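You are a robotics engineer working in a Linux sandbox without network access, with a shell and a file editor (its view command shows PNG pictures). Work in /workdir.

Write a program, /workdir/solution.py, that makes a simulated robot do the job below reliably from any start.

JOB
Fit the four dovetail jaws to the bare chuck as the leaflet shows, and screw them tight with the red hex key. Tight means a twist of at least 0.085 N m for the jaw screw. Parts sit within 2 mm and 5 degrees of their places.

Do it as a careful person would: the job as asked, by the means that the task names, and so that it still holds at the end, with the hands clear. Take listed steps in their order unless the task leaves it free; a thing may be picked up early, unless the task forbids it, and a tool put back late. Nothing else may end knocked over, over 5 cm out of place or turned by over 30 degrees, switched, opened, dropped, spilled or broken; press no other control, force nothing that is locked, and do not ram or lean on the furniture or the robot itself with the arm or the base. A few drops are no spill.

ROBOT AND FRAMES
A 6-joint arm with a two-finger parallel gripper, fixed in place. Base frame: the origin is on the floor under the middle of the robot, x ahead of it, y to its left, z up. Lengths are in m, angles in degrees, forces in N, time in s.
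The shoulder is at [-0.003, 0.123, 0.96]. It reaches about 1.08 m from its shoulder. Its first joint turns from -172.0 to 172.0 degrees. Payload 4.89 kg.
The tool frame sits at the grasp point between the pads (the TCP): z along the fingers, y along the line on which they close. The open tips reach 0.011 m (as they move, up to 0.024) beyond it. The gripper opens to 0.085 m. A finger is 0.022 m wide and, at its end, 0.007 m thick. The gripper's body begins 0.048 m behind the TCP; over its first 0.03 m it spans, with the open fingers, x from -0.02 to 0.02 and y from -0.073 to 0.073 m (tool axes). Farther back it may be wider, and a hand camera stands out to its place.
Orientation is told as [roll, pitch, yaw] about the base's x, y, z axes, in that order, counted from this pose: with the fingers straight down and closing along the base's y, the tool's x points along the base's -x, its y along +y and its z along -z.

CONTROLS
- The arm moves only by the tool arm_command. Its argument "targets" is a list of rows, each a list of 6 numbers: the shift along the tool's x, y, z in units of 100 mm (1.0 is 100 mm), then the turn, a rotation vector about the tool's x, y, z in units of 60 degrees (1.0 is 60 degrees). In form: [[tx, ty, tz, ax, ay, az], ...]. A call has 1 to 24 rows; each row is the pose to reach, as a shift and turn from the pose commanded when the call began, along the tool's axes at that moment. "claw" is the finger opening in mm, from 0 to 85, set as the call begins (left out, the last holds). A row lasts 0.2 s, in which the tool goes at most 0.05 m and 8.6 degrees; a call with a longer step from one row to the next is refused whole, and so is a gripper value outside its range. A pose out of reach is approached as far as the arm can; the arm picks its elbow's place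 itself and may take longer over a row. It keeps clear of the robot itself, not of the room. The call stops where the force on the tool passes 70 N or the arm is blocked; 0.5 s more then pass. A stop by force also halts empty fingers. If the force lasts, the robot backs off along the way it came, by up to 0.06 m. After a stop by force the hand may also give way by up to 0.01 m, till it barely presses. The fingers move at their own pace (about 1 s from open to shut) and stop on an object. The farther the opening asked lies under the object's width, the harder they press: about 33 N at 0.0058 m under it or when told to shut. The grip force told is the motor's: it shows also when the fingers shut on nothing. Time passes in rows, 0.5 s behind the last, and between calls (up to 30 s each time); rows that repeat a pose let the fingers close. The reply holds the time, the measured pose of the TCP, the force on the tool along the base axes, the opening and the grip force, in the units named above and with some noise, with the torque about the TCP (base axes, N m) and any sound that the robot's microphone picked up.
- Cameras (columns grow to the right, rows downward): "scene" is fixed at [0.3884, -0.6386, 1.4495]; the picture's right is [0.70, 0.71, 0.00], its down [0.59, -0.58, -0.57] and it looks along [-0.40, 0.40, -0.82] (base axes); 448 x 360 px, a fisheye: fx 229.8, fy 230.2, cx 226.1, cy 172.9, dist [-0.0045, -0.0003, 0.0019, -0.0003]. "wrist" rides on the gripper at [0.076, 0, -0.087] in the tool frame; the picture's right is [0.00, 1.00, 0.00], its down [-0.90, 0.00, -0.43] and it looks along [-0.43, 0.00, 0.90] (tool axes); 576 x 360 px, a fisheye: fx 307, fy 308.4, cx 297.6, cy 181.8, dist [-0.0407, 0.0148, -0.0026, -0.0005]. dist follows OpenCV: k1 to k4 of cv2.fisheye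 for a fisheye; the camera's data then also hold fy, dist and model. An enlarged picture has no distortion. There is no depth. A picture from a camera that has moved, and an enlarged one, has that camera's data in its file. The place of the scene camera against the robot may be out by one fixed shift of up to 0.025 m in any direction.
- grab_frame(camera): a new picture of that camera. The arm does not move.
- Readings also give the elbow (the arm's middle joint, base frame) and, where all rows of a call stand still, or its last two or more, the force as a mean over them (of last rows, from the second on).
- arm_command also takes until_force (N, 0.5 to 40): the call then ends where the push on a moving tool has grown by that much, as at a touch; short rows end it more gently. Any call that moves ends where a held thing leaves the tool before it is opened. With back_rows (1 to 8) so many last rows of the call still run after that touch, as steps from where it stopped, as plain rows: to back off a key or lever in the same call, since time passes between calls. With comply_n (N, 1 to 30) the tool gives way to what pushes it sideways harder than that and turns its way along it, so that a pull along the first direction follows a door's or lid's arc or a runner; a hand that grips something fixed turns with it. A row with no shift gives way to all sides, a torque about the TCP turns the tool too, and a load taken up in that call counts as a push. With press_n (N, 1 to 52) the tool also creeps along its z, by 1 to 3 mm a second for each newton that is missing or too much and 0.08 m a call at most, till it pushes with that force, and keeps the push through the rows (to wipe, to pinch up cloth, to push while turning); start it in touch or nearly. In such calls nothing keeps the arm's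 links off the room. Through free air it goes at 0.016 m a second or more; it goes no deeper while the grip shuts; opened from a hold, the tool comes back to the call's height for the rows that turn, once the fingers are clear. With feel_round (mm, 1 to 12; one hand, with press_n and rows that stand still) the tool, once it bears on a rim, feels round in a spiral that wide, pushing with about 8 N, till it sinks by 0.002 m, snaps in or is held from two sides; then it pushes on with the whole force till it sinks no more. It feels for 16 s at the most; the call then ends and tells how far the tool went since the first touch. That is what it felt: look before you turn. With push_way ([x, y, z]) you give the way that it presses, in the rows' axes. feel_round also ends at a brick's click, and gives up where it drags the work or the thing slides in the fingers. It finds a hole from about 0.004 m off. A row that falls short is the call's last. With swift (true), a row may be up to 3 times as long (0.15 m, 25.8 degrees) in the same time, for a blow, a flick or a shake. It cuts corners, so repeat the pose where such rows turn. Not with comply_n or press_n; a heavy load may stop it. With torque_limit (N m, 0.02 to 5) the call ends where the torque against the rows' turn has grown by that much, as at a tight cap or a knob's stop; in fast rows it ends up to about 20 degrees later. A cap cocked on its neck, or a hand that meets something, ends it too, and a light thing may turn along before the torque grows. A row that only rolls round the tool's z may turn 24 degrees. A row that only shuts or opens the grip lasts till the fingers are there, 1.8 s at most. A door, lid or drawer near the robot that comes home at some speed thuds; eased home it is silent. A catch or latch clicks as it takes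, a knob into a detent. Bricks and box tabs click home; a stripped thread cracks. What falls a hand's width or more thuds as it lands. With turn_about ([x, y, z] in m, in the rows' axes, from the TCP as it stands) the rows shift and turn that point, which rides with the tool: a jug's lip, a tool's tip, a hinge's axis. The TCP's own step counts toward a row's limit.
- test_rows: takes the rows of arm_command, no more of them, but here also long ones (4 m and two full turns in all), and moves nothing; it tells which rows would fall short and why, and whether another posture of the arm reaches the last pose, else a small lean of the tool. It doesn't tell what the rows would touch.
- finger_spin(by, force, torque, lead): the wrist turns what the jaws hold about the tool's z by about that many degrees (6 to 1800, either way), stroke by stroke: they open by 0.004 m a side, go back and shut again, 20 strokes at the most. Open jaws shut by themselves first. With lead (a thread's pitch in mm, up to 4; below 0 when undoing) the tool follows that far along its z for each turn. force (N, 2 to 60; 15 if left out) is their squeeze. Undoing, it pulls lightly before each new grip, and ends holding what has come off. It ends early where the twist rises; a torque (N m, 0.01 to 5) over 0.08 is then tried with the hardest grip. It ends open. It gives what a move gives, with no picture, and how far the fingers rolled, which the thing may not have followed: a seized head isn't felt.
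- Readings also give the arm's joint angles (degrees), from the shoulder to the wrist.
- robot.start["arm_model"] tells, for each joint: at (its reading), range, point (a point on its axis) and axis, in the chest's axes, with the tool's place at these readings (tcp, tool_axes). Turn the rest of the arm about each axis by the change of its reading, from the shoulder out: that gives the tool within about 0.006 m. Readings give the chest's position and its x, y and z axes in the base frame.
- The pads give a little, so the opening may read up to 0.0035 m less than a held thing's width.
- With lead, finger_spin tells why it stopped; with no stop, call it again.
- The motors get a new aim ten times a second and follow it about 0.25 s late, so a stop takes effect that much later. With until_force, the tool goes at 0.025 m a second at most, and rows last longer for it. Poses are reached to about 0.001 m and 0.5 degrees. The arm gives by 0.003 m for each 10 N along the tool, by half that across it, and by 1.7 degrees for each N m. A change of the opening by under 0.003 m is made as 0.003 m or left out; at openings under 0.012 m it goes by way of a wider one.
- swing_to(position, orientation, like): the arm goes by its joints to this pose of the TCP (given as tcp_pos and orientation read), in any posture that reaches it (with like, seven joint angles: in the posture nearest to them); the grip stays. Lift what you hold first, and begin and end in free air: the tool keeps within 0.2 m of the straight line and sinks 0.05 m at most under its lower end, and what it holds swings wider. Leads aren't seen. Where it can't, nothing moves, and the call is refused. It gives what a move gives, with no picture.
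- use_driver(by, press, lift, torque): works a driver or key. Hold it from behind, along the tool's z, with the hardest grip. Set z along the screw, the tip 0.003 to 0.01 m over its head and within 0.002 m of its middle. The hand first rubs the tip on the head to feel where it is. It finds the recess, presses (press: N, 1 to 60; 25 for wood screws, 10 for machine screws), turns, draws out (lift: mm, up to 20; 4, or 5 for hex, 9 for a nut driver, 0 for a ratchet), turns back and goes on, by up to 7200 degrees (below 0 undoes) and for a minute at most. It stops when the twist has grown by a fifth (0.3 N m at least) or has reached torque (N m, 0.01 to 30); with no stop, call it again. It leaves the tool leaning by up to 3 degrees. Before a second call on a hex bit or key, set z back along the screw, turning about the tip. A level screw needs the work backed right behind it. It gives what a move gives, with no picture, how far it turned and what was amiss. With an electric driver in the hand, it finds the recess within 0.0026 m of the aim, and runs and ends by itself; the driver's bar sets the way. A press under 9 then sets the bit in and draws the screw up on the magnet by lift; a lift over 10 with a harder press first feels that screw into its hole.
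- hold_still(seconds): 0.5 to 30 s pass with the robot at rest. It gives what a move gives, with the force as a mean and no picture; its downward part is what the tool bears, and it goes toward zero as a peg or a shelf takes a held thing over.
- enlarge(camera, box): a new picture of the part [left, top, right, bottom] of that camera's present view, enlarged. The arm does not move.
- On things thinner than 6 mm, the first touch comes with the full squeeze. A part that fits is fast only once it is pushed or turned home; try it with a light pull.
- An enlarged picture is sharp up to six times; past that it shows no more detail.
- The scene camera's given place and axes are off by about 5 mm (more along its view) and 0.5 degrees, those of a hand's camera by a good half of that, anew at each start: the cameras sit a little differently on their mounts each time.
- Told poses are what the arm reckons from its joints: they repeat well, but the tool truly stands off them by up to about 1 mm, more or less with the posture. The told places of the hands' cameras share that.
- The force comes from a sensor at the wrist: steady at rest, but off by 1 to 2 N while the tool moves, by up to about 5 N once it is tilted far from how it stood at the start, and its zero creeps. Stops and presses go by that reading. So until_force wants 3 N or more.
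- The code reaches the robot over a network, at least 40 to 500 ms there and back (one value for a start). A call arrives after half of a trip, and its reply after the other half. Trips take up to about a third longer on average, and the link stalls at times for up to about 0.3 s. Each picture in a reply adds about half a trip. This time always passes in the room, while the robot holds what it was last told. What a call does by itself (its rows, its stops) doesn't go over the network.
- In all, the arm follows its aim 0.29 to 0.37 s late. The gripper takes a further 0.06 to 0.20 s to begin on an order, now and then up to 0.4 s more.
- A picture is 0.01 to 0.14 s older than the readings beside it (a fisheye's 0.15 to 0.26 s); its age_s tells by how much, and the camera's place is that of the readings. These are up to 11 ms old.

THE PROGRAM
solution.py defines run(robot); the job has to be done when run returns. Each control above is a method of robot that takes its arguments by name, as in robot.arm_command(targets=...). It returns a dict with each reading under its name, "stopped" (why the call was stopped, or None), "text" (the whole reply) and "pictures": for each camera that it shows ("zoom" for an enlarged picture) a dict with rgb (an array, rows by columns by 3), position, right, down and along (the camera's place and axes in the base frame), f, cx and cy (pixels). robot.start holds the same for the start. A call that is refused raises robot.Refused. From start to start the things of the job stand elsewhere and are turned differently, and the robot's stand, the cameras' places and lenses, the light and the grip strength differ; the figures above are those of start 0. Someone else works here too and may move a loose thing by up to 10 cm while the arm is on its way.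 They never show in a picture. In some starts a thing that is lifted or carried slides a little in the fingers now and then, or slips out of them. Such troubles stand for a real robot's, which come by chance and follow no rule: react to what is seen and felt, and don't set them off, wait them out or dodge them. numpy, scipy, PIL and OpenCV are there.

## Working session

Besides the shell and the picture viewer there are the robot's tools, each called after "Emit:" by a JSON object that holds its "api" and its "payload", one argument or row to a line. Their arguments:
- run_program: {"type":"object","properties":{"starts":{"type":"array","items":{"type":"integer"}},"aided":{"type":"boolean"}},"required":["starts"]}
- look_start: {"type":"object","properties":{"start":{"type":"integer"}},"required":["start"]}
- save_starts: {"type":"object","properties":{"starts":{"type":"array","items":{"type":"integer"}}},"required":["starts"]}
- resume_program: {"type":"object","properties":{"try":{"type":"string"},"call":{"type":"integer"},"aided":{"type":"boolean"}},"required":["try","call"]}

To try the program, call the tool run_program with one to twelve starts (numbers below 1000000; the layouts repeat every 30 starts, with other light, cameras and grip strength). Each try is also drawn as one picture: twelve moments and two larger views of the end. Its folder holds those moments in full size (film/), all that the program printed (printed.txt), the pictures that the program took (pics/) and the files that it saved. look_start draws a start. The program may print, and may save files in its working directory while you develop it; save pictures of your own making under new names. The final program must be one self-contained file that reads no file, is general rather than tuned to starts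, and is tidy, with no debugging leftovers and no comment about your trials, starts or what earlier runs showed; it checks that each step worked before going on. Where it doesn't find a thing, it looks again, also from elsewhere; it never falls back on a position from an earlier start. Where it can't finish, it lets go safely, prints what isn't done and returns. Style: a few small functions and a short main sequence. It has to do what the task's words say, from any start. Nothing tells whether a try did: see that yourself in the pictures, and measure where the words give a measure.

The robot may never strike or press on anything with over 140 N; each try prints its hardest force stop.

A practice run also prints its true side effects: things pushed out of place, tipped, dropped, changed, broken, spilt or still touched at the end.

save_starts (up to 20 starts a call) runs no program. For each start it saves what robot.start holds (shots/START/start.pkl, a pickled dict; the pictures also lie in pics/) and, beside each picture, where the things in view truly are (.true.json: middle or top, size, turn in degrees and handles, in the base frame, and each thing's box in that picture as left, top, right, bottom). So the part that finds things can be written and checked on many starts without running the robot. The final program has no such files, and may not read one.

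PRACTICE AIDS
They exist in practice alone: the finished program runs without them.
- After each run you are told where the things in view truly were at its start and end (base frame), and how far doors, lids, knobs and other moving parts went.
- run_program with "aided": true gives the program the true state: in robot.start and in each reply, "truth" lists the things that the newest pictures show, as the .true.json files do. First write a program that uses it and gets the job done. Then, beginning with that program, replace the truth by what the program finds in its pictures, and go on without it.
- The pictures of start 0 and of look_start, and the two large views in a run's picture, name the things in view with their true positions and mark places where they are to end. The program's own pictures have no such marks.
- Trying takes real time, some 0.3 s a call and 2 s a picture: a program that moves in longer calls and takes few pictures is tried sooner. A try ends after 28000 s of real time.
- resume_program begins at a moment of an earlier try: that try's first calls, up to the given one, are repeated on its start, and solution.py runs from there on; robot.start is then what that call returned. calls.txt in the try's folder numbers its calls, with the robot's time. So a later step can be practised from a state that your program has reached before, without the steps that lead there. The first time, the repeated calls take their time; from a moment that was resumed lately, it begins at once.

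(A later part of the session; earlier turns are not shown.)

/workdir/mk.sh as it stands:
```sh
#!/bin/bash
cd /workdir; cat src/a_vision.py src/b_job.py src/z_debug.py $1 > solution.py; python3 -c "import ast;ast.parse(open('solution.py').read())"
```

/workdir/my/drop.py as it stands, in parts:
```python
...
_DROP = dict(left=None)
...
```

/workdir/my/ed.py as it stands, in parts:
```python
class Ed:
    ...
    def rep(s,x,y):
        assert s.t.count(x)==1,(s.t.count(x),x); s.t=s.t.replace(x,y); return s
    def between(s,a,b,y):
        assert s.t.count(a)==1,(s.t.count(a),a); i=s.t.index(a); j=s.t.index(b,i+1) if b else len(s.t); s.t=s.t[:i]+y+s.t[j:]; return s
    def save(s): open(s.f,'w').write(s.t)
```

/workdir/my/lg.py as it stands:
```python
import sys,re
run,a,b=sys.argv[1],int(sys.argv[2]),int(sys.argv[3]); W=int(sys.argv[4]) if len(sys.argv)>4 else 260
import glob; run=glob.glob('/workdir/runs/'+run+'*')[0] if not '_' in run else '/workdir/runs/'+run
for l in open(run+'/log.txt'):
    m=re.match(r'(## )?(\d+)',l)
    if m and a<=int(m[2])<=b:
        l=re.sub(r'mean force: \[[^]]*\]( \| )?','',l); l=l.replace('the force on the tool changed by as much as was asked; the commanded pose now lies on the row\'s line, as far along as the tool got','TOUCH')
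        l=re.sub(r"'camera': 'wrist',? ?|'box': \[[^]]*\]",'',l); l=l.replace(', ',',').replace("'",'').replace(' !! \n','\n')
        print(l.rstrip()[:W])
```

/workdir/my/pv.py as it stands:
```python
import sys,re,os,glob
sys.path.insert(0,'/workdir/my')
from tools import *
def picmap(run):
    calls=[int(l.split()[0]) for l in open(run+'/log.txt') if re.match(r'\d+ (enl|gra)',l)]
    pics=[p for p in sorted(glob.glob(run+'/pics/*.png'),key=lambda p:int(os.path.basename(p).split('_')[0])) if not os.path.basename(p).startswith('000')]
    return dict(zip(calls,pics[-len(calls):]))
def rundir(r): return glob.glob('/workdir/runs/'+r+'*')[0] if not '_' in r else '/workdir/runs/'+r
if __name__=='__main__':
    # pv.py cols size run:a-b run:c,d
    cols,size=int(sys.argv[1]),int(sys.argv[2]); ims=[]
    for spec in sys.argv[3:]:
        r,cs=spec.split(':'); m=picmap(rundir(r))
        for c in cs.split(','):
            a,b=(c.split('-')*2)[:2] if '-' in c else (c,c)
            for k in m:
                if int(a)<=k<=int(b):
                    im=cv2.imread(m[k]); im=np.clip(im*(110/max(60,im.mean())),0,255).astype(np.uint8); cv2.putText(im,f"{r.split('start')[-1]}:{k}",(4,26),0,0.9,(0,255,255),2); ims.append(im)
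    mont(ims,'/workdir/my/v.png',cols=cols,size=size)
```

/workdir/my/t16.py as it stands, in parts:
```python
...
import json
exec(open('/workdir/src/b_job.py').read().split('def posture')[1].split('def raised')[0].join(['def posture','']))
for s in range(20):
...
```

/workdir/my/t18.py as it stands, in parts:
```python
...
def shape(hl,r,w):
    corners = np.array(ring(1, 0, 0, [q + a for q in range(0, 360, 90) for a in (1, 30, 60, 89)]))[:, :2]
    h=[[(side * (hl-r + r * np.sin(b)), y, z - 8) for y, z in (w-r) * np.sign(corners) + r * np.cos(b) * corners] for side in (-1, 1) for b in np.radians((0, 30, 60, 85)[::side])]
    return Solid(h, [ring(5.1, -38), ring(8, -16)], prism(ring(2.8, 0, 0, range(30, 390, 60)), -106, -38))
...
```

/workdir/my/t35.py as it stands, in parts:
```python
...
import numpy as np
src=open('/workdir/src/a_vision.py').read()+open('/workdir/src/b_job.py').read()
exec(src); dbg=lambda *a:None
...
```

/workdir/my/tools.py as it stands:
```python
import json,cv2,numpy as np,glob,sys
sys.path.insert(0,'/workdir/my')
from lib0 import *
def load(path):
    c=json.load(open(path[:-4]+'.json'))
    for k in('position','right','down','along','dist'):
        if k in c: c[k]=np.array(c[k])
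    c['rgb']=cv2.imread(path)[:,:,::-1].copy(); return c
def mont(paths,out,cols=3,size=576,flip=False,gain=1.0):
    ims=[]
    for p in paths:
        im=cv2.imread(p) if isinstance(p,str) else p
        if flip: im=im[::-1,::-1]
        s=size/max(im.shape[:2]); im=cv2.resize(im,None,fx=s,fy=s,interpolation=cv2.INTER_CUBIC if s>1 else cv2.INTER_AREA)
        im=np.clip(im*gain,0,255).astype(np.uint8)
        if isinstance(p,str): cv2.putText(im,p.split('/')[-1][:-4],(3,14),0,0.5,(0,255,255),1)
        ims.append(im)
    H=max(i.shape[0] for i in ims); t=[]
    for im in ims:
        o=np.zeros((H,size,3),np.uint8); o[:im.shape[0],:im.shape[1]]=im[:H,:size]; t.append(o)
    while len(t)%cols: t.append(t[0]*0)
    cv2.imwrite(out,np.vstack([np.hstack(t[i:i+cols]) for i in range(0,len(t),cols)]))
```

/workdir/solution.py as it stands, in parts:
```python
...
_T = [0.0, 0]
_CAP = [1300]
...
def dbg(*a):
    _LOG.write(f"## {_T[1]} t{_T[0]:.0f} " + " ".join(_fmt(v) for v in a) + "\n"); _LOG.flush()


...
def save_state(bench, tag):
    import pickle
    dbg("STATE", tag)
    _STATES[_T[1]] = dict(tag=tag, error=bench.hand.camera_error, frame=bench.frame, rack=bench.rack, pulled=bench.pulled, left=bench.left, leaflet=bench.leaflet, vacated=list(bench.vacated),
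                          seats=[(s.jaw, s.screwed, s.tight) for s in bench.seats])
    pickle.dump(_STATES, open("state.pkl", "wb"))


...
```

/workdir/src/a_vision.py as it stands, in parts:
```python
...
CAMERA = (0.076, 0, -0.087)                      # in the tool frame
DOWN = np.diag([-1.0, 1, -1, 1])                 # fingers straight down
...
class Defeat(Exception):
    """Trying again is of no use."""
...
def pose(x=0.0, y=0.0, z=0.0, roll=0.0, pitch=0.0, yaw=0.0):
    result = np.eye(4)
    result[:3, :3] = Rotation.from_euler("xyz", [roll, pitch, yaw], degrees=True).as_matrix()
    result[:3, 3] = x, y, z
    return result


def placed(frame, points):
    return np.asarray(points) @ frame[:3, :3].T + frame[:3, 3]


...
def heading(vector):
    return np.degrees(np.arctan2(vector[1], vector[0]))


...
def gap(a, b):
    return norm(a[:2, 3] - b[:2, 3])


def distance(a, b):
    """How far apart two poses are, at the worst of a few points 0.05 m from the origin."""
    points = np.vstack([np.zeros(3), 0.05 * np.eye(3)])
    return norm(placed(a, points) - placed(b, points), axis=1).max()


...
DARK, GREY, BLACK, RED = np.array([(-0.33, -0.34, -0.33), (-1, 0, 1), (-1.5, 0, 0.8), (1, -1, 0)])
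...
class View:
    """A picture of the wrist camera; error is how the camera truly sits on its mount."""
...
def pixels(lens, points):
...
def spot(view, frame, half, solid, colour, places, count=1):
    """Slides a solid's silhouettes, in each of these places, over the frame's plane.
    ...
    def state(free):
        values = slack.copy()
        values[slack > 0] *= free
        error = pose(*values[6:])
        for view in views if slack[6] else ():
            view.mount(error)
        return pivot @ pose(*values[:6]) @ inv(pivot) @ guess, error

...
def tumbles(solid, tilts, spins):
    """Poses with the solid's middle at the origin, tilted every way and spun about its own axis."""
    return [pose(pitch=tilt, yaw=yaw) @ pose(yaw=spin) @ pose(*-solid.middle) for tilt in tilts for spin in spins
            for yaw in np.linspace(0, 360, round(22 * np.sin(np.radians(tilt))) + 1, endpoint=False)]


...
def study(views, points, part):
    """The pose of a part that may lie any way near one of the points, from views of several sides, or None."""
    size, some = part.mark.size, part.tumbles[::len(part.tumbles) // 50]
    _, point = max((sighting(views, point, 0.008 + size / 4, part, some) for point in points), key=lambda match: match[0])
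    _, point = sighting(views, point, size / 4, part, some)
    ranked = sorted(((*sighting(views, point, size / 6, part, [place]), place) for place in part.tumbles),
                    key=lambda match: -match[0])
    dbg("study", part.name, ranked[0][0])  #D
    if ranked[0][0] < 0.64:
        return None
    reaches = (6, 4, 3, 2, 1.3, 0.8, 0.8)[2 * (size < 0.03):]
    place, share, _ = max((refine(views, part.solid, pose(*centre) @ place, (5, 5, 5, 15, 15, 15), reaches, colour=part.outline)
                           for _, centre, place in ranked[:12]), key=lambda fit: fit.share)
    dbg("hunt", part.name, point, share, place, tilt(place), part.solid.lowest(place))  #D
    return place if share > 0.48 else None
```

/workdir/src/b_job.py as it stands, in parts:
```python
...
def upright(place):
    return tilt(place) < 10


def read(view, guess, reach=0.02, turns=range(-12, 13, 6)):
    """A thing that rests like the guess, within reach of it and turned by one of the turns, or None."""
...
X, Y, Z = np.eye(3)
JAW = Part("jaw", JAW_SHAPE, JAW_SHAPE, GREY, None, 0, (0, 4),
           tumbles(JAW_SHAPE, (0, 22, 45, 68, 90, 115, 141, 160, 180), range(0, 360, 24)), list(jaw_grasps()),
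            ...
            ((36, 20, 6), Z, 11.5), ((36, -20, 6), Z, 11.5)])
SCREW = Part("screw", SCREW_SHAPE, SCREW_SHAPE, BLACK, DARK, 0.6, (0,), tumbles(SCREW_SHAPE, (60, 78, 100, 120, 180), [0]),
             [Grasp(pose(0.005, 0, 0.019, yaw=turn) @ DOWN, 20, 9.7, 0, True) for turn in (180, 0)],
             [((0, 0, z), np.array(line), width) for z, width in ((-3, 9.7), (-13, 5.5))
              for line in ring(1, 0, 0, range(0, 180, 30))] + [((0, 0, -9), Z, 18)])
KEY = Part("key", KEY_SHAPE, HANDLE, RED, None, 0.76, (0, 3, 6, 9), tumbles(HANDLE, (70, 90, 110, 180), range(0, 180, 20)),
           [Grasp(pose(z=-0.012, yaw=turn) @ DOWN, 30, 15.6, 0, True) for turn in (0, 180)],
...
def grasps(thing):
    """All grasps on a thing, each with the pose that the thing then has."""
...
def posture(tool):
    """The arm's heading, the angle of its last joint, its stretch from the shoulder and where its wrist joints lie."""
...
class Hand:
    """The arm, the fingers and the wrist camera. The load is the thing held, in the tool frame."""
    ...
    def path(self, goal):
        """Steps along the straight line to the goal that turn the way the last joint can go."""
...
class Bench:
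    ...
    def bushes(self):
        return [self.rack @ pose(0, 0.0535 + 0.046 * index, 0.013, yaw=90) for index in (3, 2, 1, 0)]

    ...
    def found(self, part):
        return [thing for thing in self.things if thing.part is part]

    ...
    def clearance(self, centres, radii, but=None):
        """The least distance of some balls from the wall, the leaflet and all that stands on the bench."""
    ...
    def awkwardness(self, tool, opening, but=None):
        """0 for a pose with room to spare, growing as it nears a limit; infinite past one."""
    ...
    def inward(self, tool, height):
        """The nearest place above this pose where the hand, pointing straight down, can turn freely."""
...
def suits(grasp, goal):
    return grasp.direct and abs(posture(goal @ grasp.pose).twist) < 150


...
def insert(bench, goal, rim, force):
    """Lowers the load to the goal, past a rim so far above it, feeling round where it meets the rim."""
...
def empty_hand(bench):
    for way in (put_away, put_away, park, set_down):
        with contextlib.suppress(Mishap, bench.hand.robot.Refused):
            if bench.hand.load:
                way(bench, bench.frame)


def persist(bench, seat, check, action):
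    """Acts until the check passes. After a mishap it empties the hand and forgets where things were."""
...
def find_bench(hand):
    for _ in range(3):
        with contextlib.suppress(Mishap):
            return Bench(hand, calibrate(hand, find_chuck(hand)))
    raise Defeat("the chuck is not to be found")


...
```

```bash
cd /workdir && grep -E '^[0-9]+ (enl|gra)' runs/033_start24/log.txt | awk '$1>=71' | grep -oE 'screw \[[^]]*\] y[-0-9.]+ t[0-9.]+' | sort | uniq -c; python3 my/lg.py 033_start24 66 73 200 | cut -c1-170; python3 my/pv.py 3 520 033_start24:72,77,83,89,95,101
```

```text
     40 screw [0.63, 0.036, 0.827] y90.0 t0
    101 screw [0.63, 0.114, 0.827] y-116.0 t0
    174 screw [0.637, -0.076, 0.744] y97.0 t78
     24 screw [0.669, 0.075, 0.827] y-178.0 t0
66 arm {claw: 0,n: 1} t555.7 p[0.5825,-0.0462,0.766] o[-0.1,10.0,78.2] F[0.4,-0.4,0.7] T[0.06,0.06,-0.02] w0.0097 g21.3 j6 -93.4
67 arm {n: 4} t557.2 p[0.583,-0.046,0.8206] o[-0.1,10.0,78.2] F[0.6,-0.2,-0.8] T[0.0,0.07,-0.03] w0.0097 g20.7 j6 -93.4
68 enl {} jaw [0.63,0.042,0.829] y-90.0 t0 z[0.815,0.842]; jaw [0.662,0.075,0.829] y0.0 t0 z[0.815,0.842]; jaw [0.597,0.075,0.829] y179.0 t0 z[0.815,0.842]; jaw [0.63,0.1
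## 68 t557 measure screw (0.800 0.800) <-1.1 -0.2 0.4 -0.1 1.1 0.0>
## 68 t557 homes () 64.924
## 68 t557 park screw -0.288 <500.7 -4.2 744.8 -90.0 60.1 89.9> 64.924
69 arm {n: 4} t559.2 p[0.5827,-0.0459,0.9047] o[-0.1,10.0,78.2] F[0.3,-0.5,-0.4] T[0.07,0.02,-0.03] w0.0097 g20.7 j6 -93.4
70 arm {n: 3} t560.5 p[0.5839,-0.0461,0.9058] o[0.0,0.0,77.9] F[-0.2,-0.7,-0.6] T[0.08,-0.03,-0.01] w0.0097 g20.4 j6 -97.7
71 arm {n: 21} t564.7 p[0.531,-0.0231,0.9044] o[0.0,0.0,-63.8] F[0.4,-0.4,-0.2] T[0.05,0.05,-0.02] w0.0 g15.8 j6 44.5 !! heard: thud | stopped in row 19: the held thing l
## 71 t565 MISHAP the screw slipped out of the fingers
72 gra {} jaw [0.63,0.042,0.829] y-90.0 t0 z[0.815,0.842]; jaw [0.662,0.075,0.829] y0.0 t0 z[0.815,0.842]; jaw [0.597,0.075,0.829] y179.0 t0 z[0.815,0.842]; jaw [0.63,0.1
73 arm {claw: 50,n: 9} t567.4 p[0.5859,0.0762,0.9139] o[-0.1,0.1,0.0] F[0.2,-0.9,-0.6] T[0.11,0.01,-0.03] w0.0504 g0.1 j6 -6.3
```

View /workdir/my/v.png

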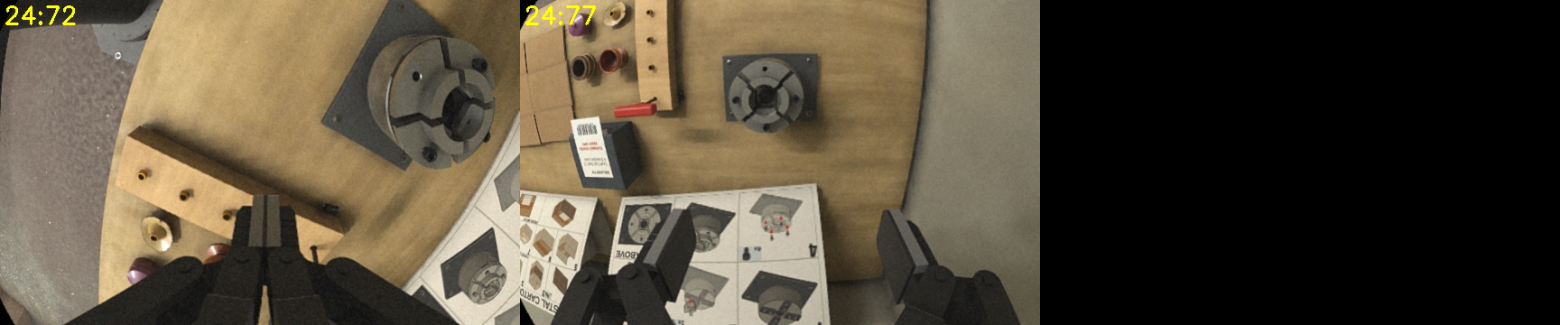

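```bash
cd /workdir && cat > my/t54.py <<'E'
import sys,re,pickle,numpy as np,importlib.util
sys.path.insert(0,'/workdir/my')
from tools import load,mont,cv2
from pv import picmap
src=open('/workdir/src/a_vision.py').read()+open('/workdir/src/b_job.py').read()
S=type(sys)('S'); S.dbg=lambda *a:None; exec(src,S.__dict__)
def views_of(run,error):
    m=picmap(run); out={}; tool=None
    for l in open(run+'/log.txt'):
        q=re.match(r'(\d+) .* p(\[[^]]*\]) o(\[[^]]*\]).* w([\d.]+) g',l)
        if q: tool=S.pose(*eval(q[2]),*eval(q[3]))@S.DOWN; w=float(q[4])*1000
        q=re.match(r'(\d+) (enl|gra)',l)
        if q and tool is not None and int(q[1]) in m: out[int(q[1])]=(q[2],m[int(q[1])],tool,w)
    return out
def view(v,error): return S.View(load(v[1]),v[2],v[3],error)
if __name__=='__main__':
    st=pickle.load(open('runs/029_start24/state.pkl','rb'))[266]
    V=views_of('runs/033_start24',st['error'])
    over=[k for k,v in V.items() if v[0]=='gra' and 75<k<110]
    part=S.SCREW; true=np.array([0.637,-0.076,0.744]); ims=[]
    for k in over:
        vw=view(V[k],st['error'])
        plane,places=st['frame']@S.pose(-0.04,0,0.008),part.tumbles[::len(part.tumbles)//40]
        ms=S.spot(vw,plane,0.28,part.mark,part.colour,places,60)
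        d=[np.linalg.norm(S.placed(g,part.mark.middle)-true) for s,g in ms]; i=int(np.argmin(d))
        print(k,'rank',i,'score',round(ms[i][0],2),'d',round(d[i],3),'top',np.round([ms[j][0] for j in (0,5,10,24)],2))
        u,v=S.pixels(vw.lens,S.placed(S.inv(vw.pose),true)); im=cv2.imread(V[k][1])
        ims.append(cv2.getRectSubPix(im,(70,70),(float(u),float(v))))
    for k,v in V.items():
        if v[0]=='enl' and k>105:
            vw=view(v,st['error']); u,w=S.pixels(vw.lens,S.placed(S.inv(vw.pose),true)); H=vw.image.shape[0]
            if abs(u-H/2)<H/3.2 and abs(w-H/2)<H/3.2 and len(ims)<12:
                im=cv2.imread(v[1]); cv2.putText(im,str(k),(4,26),0,0.9,(0,255,255),2); ims.append(im)
    mont(ims,'my/v.png',cols=6,size=260,gain=1.5)
E
python3 my/t54.py
```

```text
77 rank 54 score 0.54 d 0.006 top [0.81 0.67 0.65 0.58]
84 rank 0 score 0.78 d 0.01 top [0.78 0.64 0.6  0.57]
90 rank 1 score 0.75 d 0.008 top [0.76 0.66 0.62 0.59]
96 rank 4 score 0.74 d 0.007 top [0.77 0.72 0.65 0.56]
102 rank 26 score 0.54 d 0.006 top [0.76 0.64 0.6  0.54]
```

View /workdir/my/v.png

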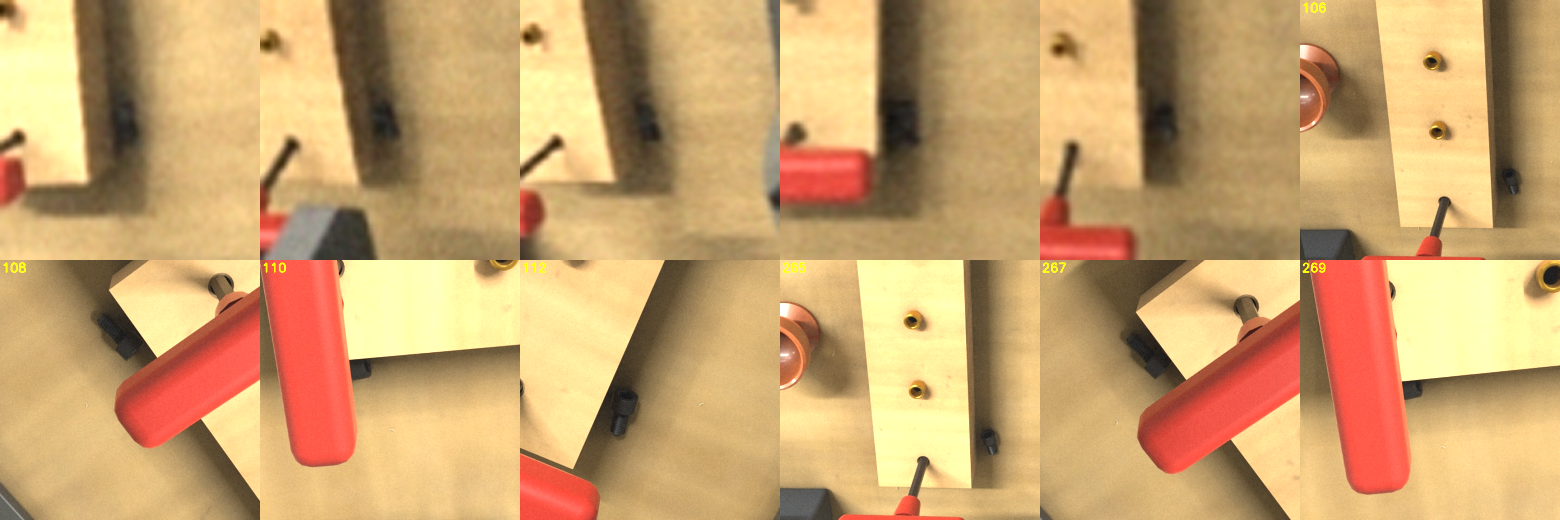

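```bash
cd /workdir && cat my/test_drop.py | head -50; grep -n "def close_views" -A10 src/b_job.py; grep -n "likeness" src/*.py | cut -c1-200; for r in runs/02[2-7]*; do grep -H -B1 -A0 'MISHAP the screw slipped' $r/log.txt | grep -oE '^runs/[0-9a-z_]*|p\[[^]]*\]' | head -2 | tr '\n' ' '; done
```

```text
# ---- practice drop test: lets go of a carried thing somewhere on its way
_DROP = dict(left=None)
_send = Hand.send


def _dropping_send(self, steps, **options):
    if self.load and _DROP["left"] is not None:
        length = norm(steps[-1][:3, 3])
        if length > _DROP["left"] or "until_force" in options:
            k = 0 if "until_force" in options else sum(norm(s[:3, 3]) < _DROP["left"] for s in steps)
            if k: _send(self, steps[:k])
            rest = [inv(steps[k - 1]) @ s for s in steps[k:k + 3]] if k else [np.eye(4)] if "until_force" in options else steps[:3]
            thing, self.load, _DROP["left"] = Thing(self.load.part, self.pose @ self.load.pose), None, None
            _send(self, rest, claw=min(85, self.grasp.opening + 15))
            dbg("DROP", thing.part.name, thing.pose)
            raise Mishap("the thing slipped out of the fingers")
        _DROP["left"] -= length
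    return _send(self, steps, **options)


Hand.send = _dropping_send


def _run(robot):
    rng = np.random.default_rng(int(abs(robot.start["tcp_pos"][0]) * 1e4 + abs(robot.start["tcp_pos"][1]) * 1e6))
    bench = find_bench(Hand(robot))
    def step(seat, check, action, drop):
        _DROP["left"] = rng.uniform(0.05, 0.3) if drop else None
        save_state(bench, action.__name__ + (seat.name if seat else ""))
        try:
            persist(bench, seat, check, action)
            dbg("STEP OK", action.__name__, drop)
            return True
        except Defeat as d:
            dbg("DEFEAT", action.__name__, d)
            empty_hand(bench)
    for k, seat in enumerate(bench.seats):
        if not step(seat, jaw_is_fitted, fit_jaw, k in (0, 1, 3)): return
    for k, seat in enumerate(bench.seats[:2]):
        if not step(seat, screw_is_set, set_screw, True): break
    for seat in bench.seats: seat.screwed = True
    _DROP["left"] = None
    def drop_key(bench, _):
        fetch(bench, KEY, bench.rack)
        _DROP["left"] = rng.uniform(0.05, 0.2); _DROP["key"] = True
        bench.travel(pose(*placed(bench.frame, (-0.09, 0.11, 0.235)), yaw=heading(bench.frame[:, 0])) @ DOWN)
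        bench.hand.touch(bench.hand.pose)
    step(None, lambda *a: "key" in _DROP, drop_key, False)
364:    def close_views(self, point, half):
365-        """Pictures of a point from the three sides where the chuck is least in the way."""
366-        tools = [self.inward(pose(*point, yaw=heading(point) + turn) @ DOWN, 0.92) for turn in range(-150, 151, 60)]
367-        tools = sorted(tools, key=lambda tool: (abs(posture(tool).twist) > 165) - gap(tool @ pose(*CAMERA), self.frame))[:3]
368-        views = []
369-        for tool in sorted(tools, key=lambda tool: posture(tool).twist):
370-            self.travel(tool)
371-            views.append(self.hand.look(point, half))
372-        return views
373-
374-    def add(self, thing):
src/a_vision.py:31:Part = namedtuple("Part", "name solid mark colour outline likeness sags tumbles grasps pinches")
src/b_job.py:18:    return Thing(part, fit.pose) if fit.share > 0.55 and score > part.likeness else None
src/b_job.py:31:# A part is spotted by its mark, the piece of its solid that has the colour, with a correlation above its likeness.
runs/025_start75 p[0.6601, 0.0365, 0.9046] runs/027_start71 p[0.807, -0.0182, 0.9037] 
```

```bash
cd /workdir && python3 - <<'E'
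import sys
sys.path.insert(0,'my')
from ed import Ed
b=Ed('b_job.py')
b.between('''        """Pictures of a point from the three sides where the chuck''','''        views = []
        for tool in sorted(tools, key=lambda tool: posture(tool).twist):''','''        """Pictures of a point from the three sides where the least stands in the way."""
        def hindrance(tool):
            sight = np.linspace(point, placed(tool, CAMERA), 12)[1:]
            return (abs(posture(tool).twist) > 165) - self.clearance(sight, 0.3 * norm(sight - point, axis=1))

        tools = [self.inward(pose(*point, yaw=heading(point) + turn) @ DOWN, 0.92) for turn in range(-150, 151, 60)]
        tools = sorted(tools, key=hindrance)[:3]
''')
b.rep("score > part.likeness else","score > part.likeness[0] else")
b.rep('''# A part is spotted by its mark, the piece of its solid that has the colour, with a correlation above its likeness.
''','''# A part is spotted by its mark, the piece of its solid that has the colour, with a correlation above its likeness:
# the first where it stands as usual, the second where it has fallen.
''')
b.rep('''JAW_SHAPE, GREY, None, 0, (0, 4),''','''JAW_SHAPE, GREY, None, (0, 0.5), (0, 4),''')
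b.rep('''SCREW_SHAPE, BLACK, DARK, 0.6, (0,), tumbles(''','''SCREW_SHAPE, BLACK, DARK, (0.6, 0.68), (0,),
             tumbles(''')
b.rep('''HANDLE, RED, None, 0.76, (0, 3, 6, 9), tumbles(''','''HANDLE, RED, None, (0.76, 0.68), (0, 3, 6, 9),
           tumbles(''')
b.save()
a=Ed('a_vision.py')
a.rep("ranked[0][0] < 0.64","ranked[0][0] < part.likeness[1]").rep('''dbg("study", part.name, ranked[0][0])''','''dbg("study", part.name, ranked[0][0], point)''').save()
E
cat my/drop.py > my/test_screws.py; cat >> my/test_screws.py <<'E'


def _run(robot):
    rng = np.random.default_rng(int(abs(robot.start["tcp_pos"][0]) * 1e4 + abs(robot.start["tcp_pos"][1]) * 1e6))
    bench = find_bench(Hand(robot))
    _CAP[0] = 1500
    def step(seat, check, action, drop):
        _DROP["left"] = rng.uniform(0.06, 0.3) if drop else None
        save_state(bench, action.__name__ + (seat.name if seat else ""))
        first = _T[1]
        def capped(bench, seat):
            if _T[1] > first + 420: raise Defeat("practice cap")
            return action(bench, seat)
        try:
            persist(bench, seat, check, capped)
            dbg("STEP OK", action.__name__, drop)
            return True
        except Defeat as d:
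            dbg("DEFEAT", action.__name__, d)
            empty_hand(bench)
    for seat in bench.seats:
        if not step(seat, jaw_is_fitted, fit_jaw, False): return
    for seat in bench.seats:
        # hide the screws still in the rack once one has been dropped, so that the dropped one is fetched
        _DROP["seat"] = seat
        if not step(seat, screw_is_set, set_screw, True):
            _DROP["lost"] = _DROP.get("lost", 0) + 1
            break


_choose = choose


def choose(bench, part, goal):
    keep = bench.things
    fallen = [t for t in bench.found(part) if not (upright(t.pose) and any(gap(t.pose, b) < 0.006 for b in bench.bushes()))]
    if part is SCREW and fallen:
        plans = []
        for thing in fallen:
            for place, grasp in grasps(thing):
                failures = sum(distance(place @ grasp.pose, failed) < 0.012 for failed in bench.failed_grasps)
                cost = bench.awkwardness(place @ grasp.pose, grasp.opening, thing) + grasp.cost
                plans.append((cost + 3 * (not suits(grasp, goal)) + 2 * failures, thing, place, grasp))
        best = min(plans, key=lambda plan: plan[0], default=(np.inf, None, None, None))
        if best[0] < np.inf: return best
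        dbg("UNGRASPABLE", fallen[0].pose)
    return _choose(bench, part, goal)
E
./mk.sh my/test_screws.py && python3 -c "
import os; os.chdir('/tmp'); exec(open('/workdir/solution.py').read()); print('ok')"
```

```text
ok
```

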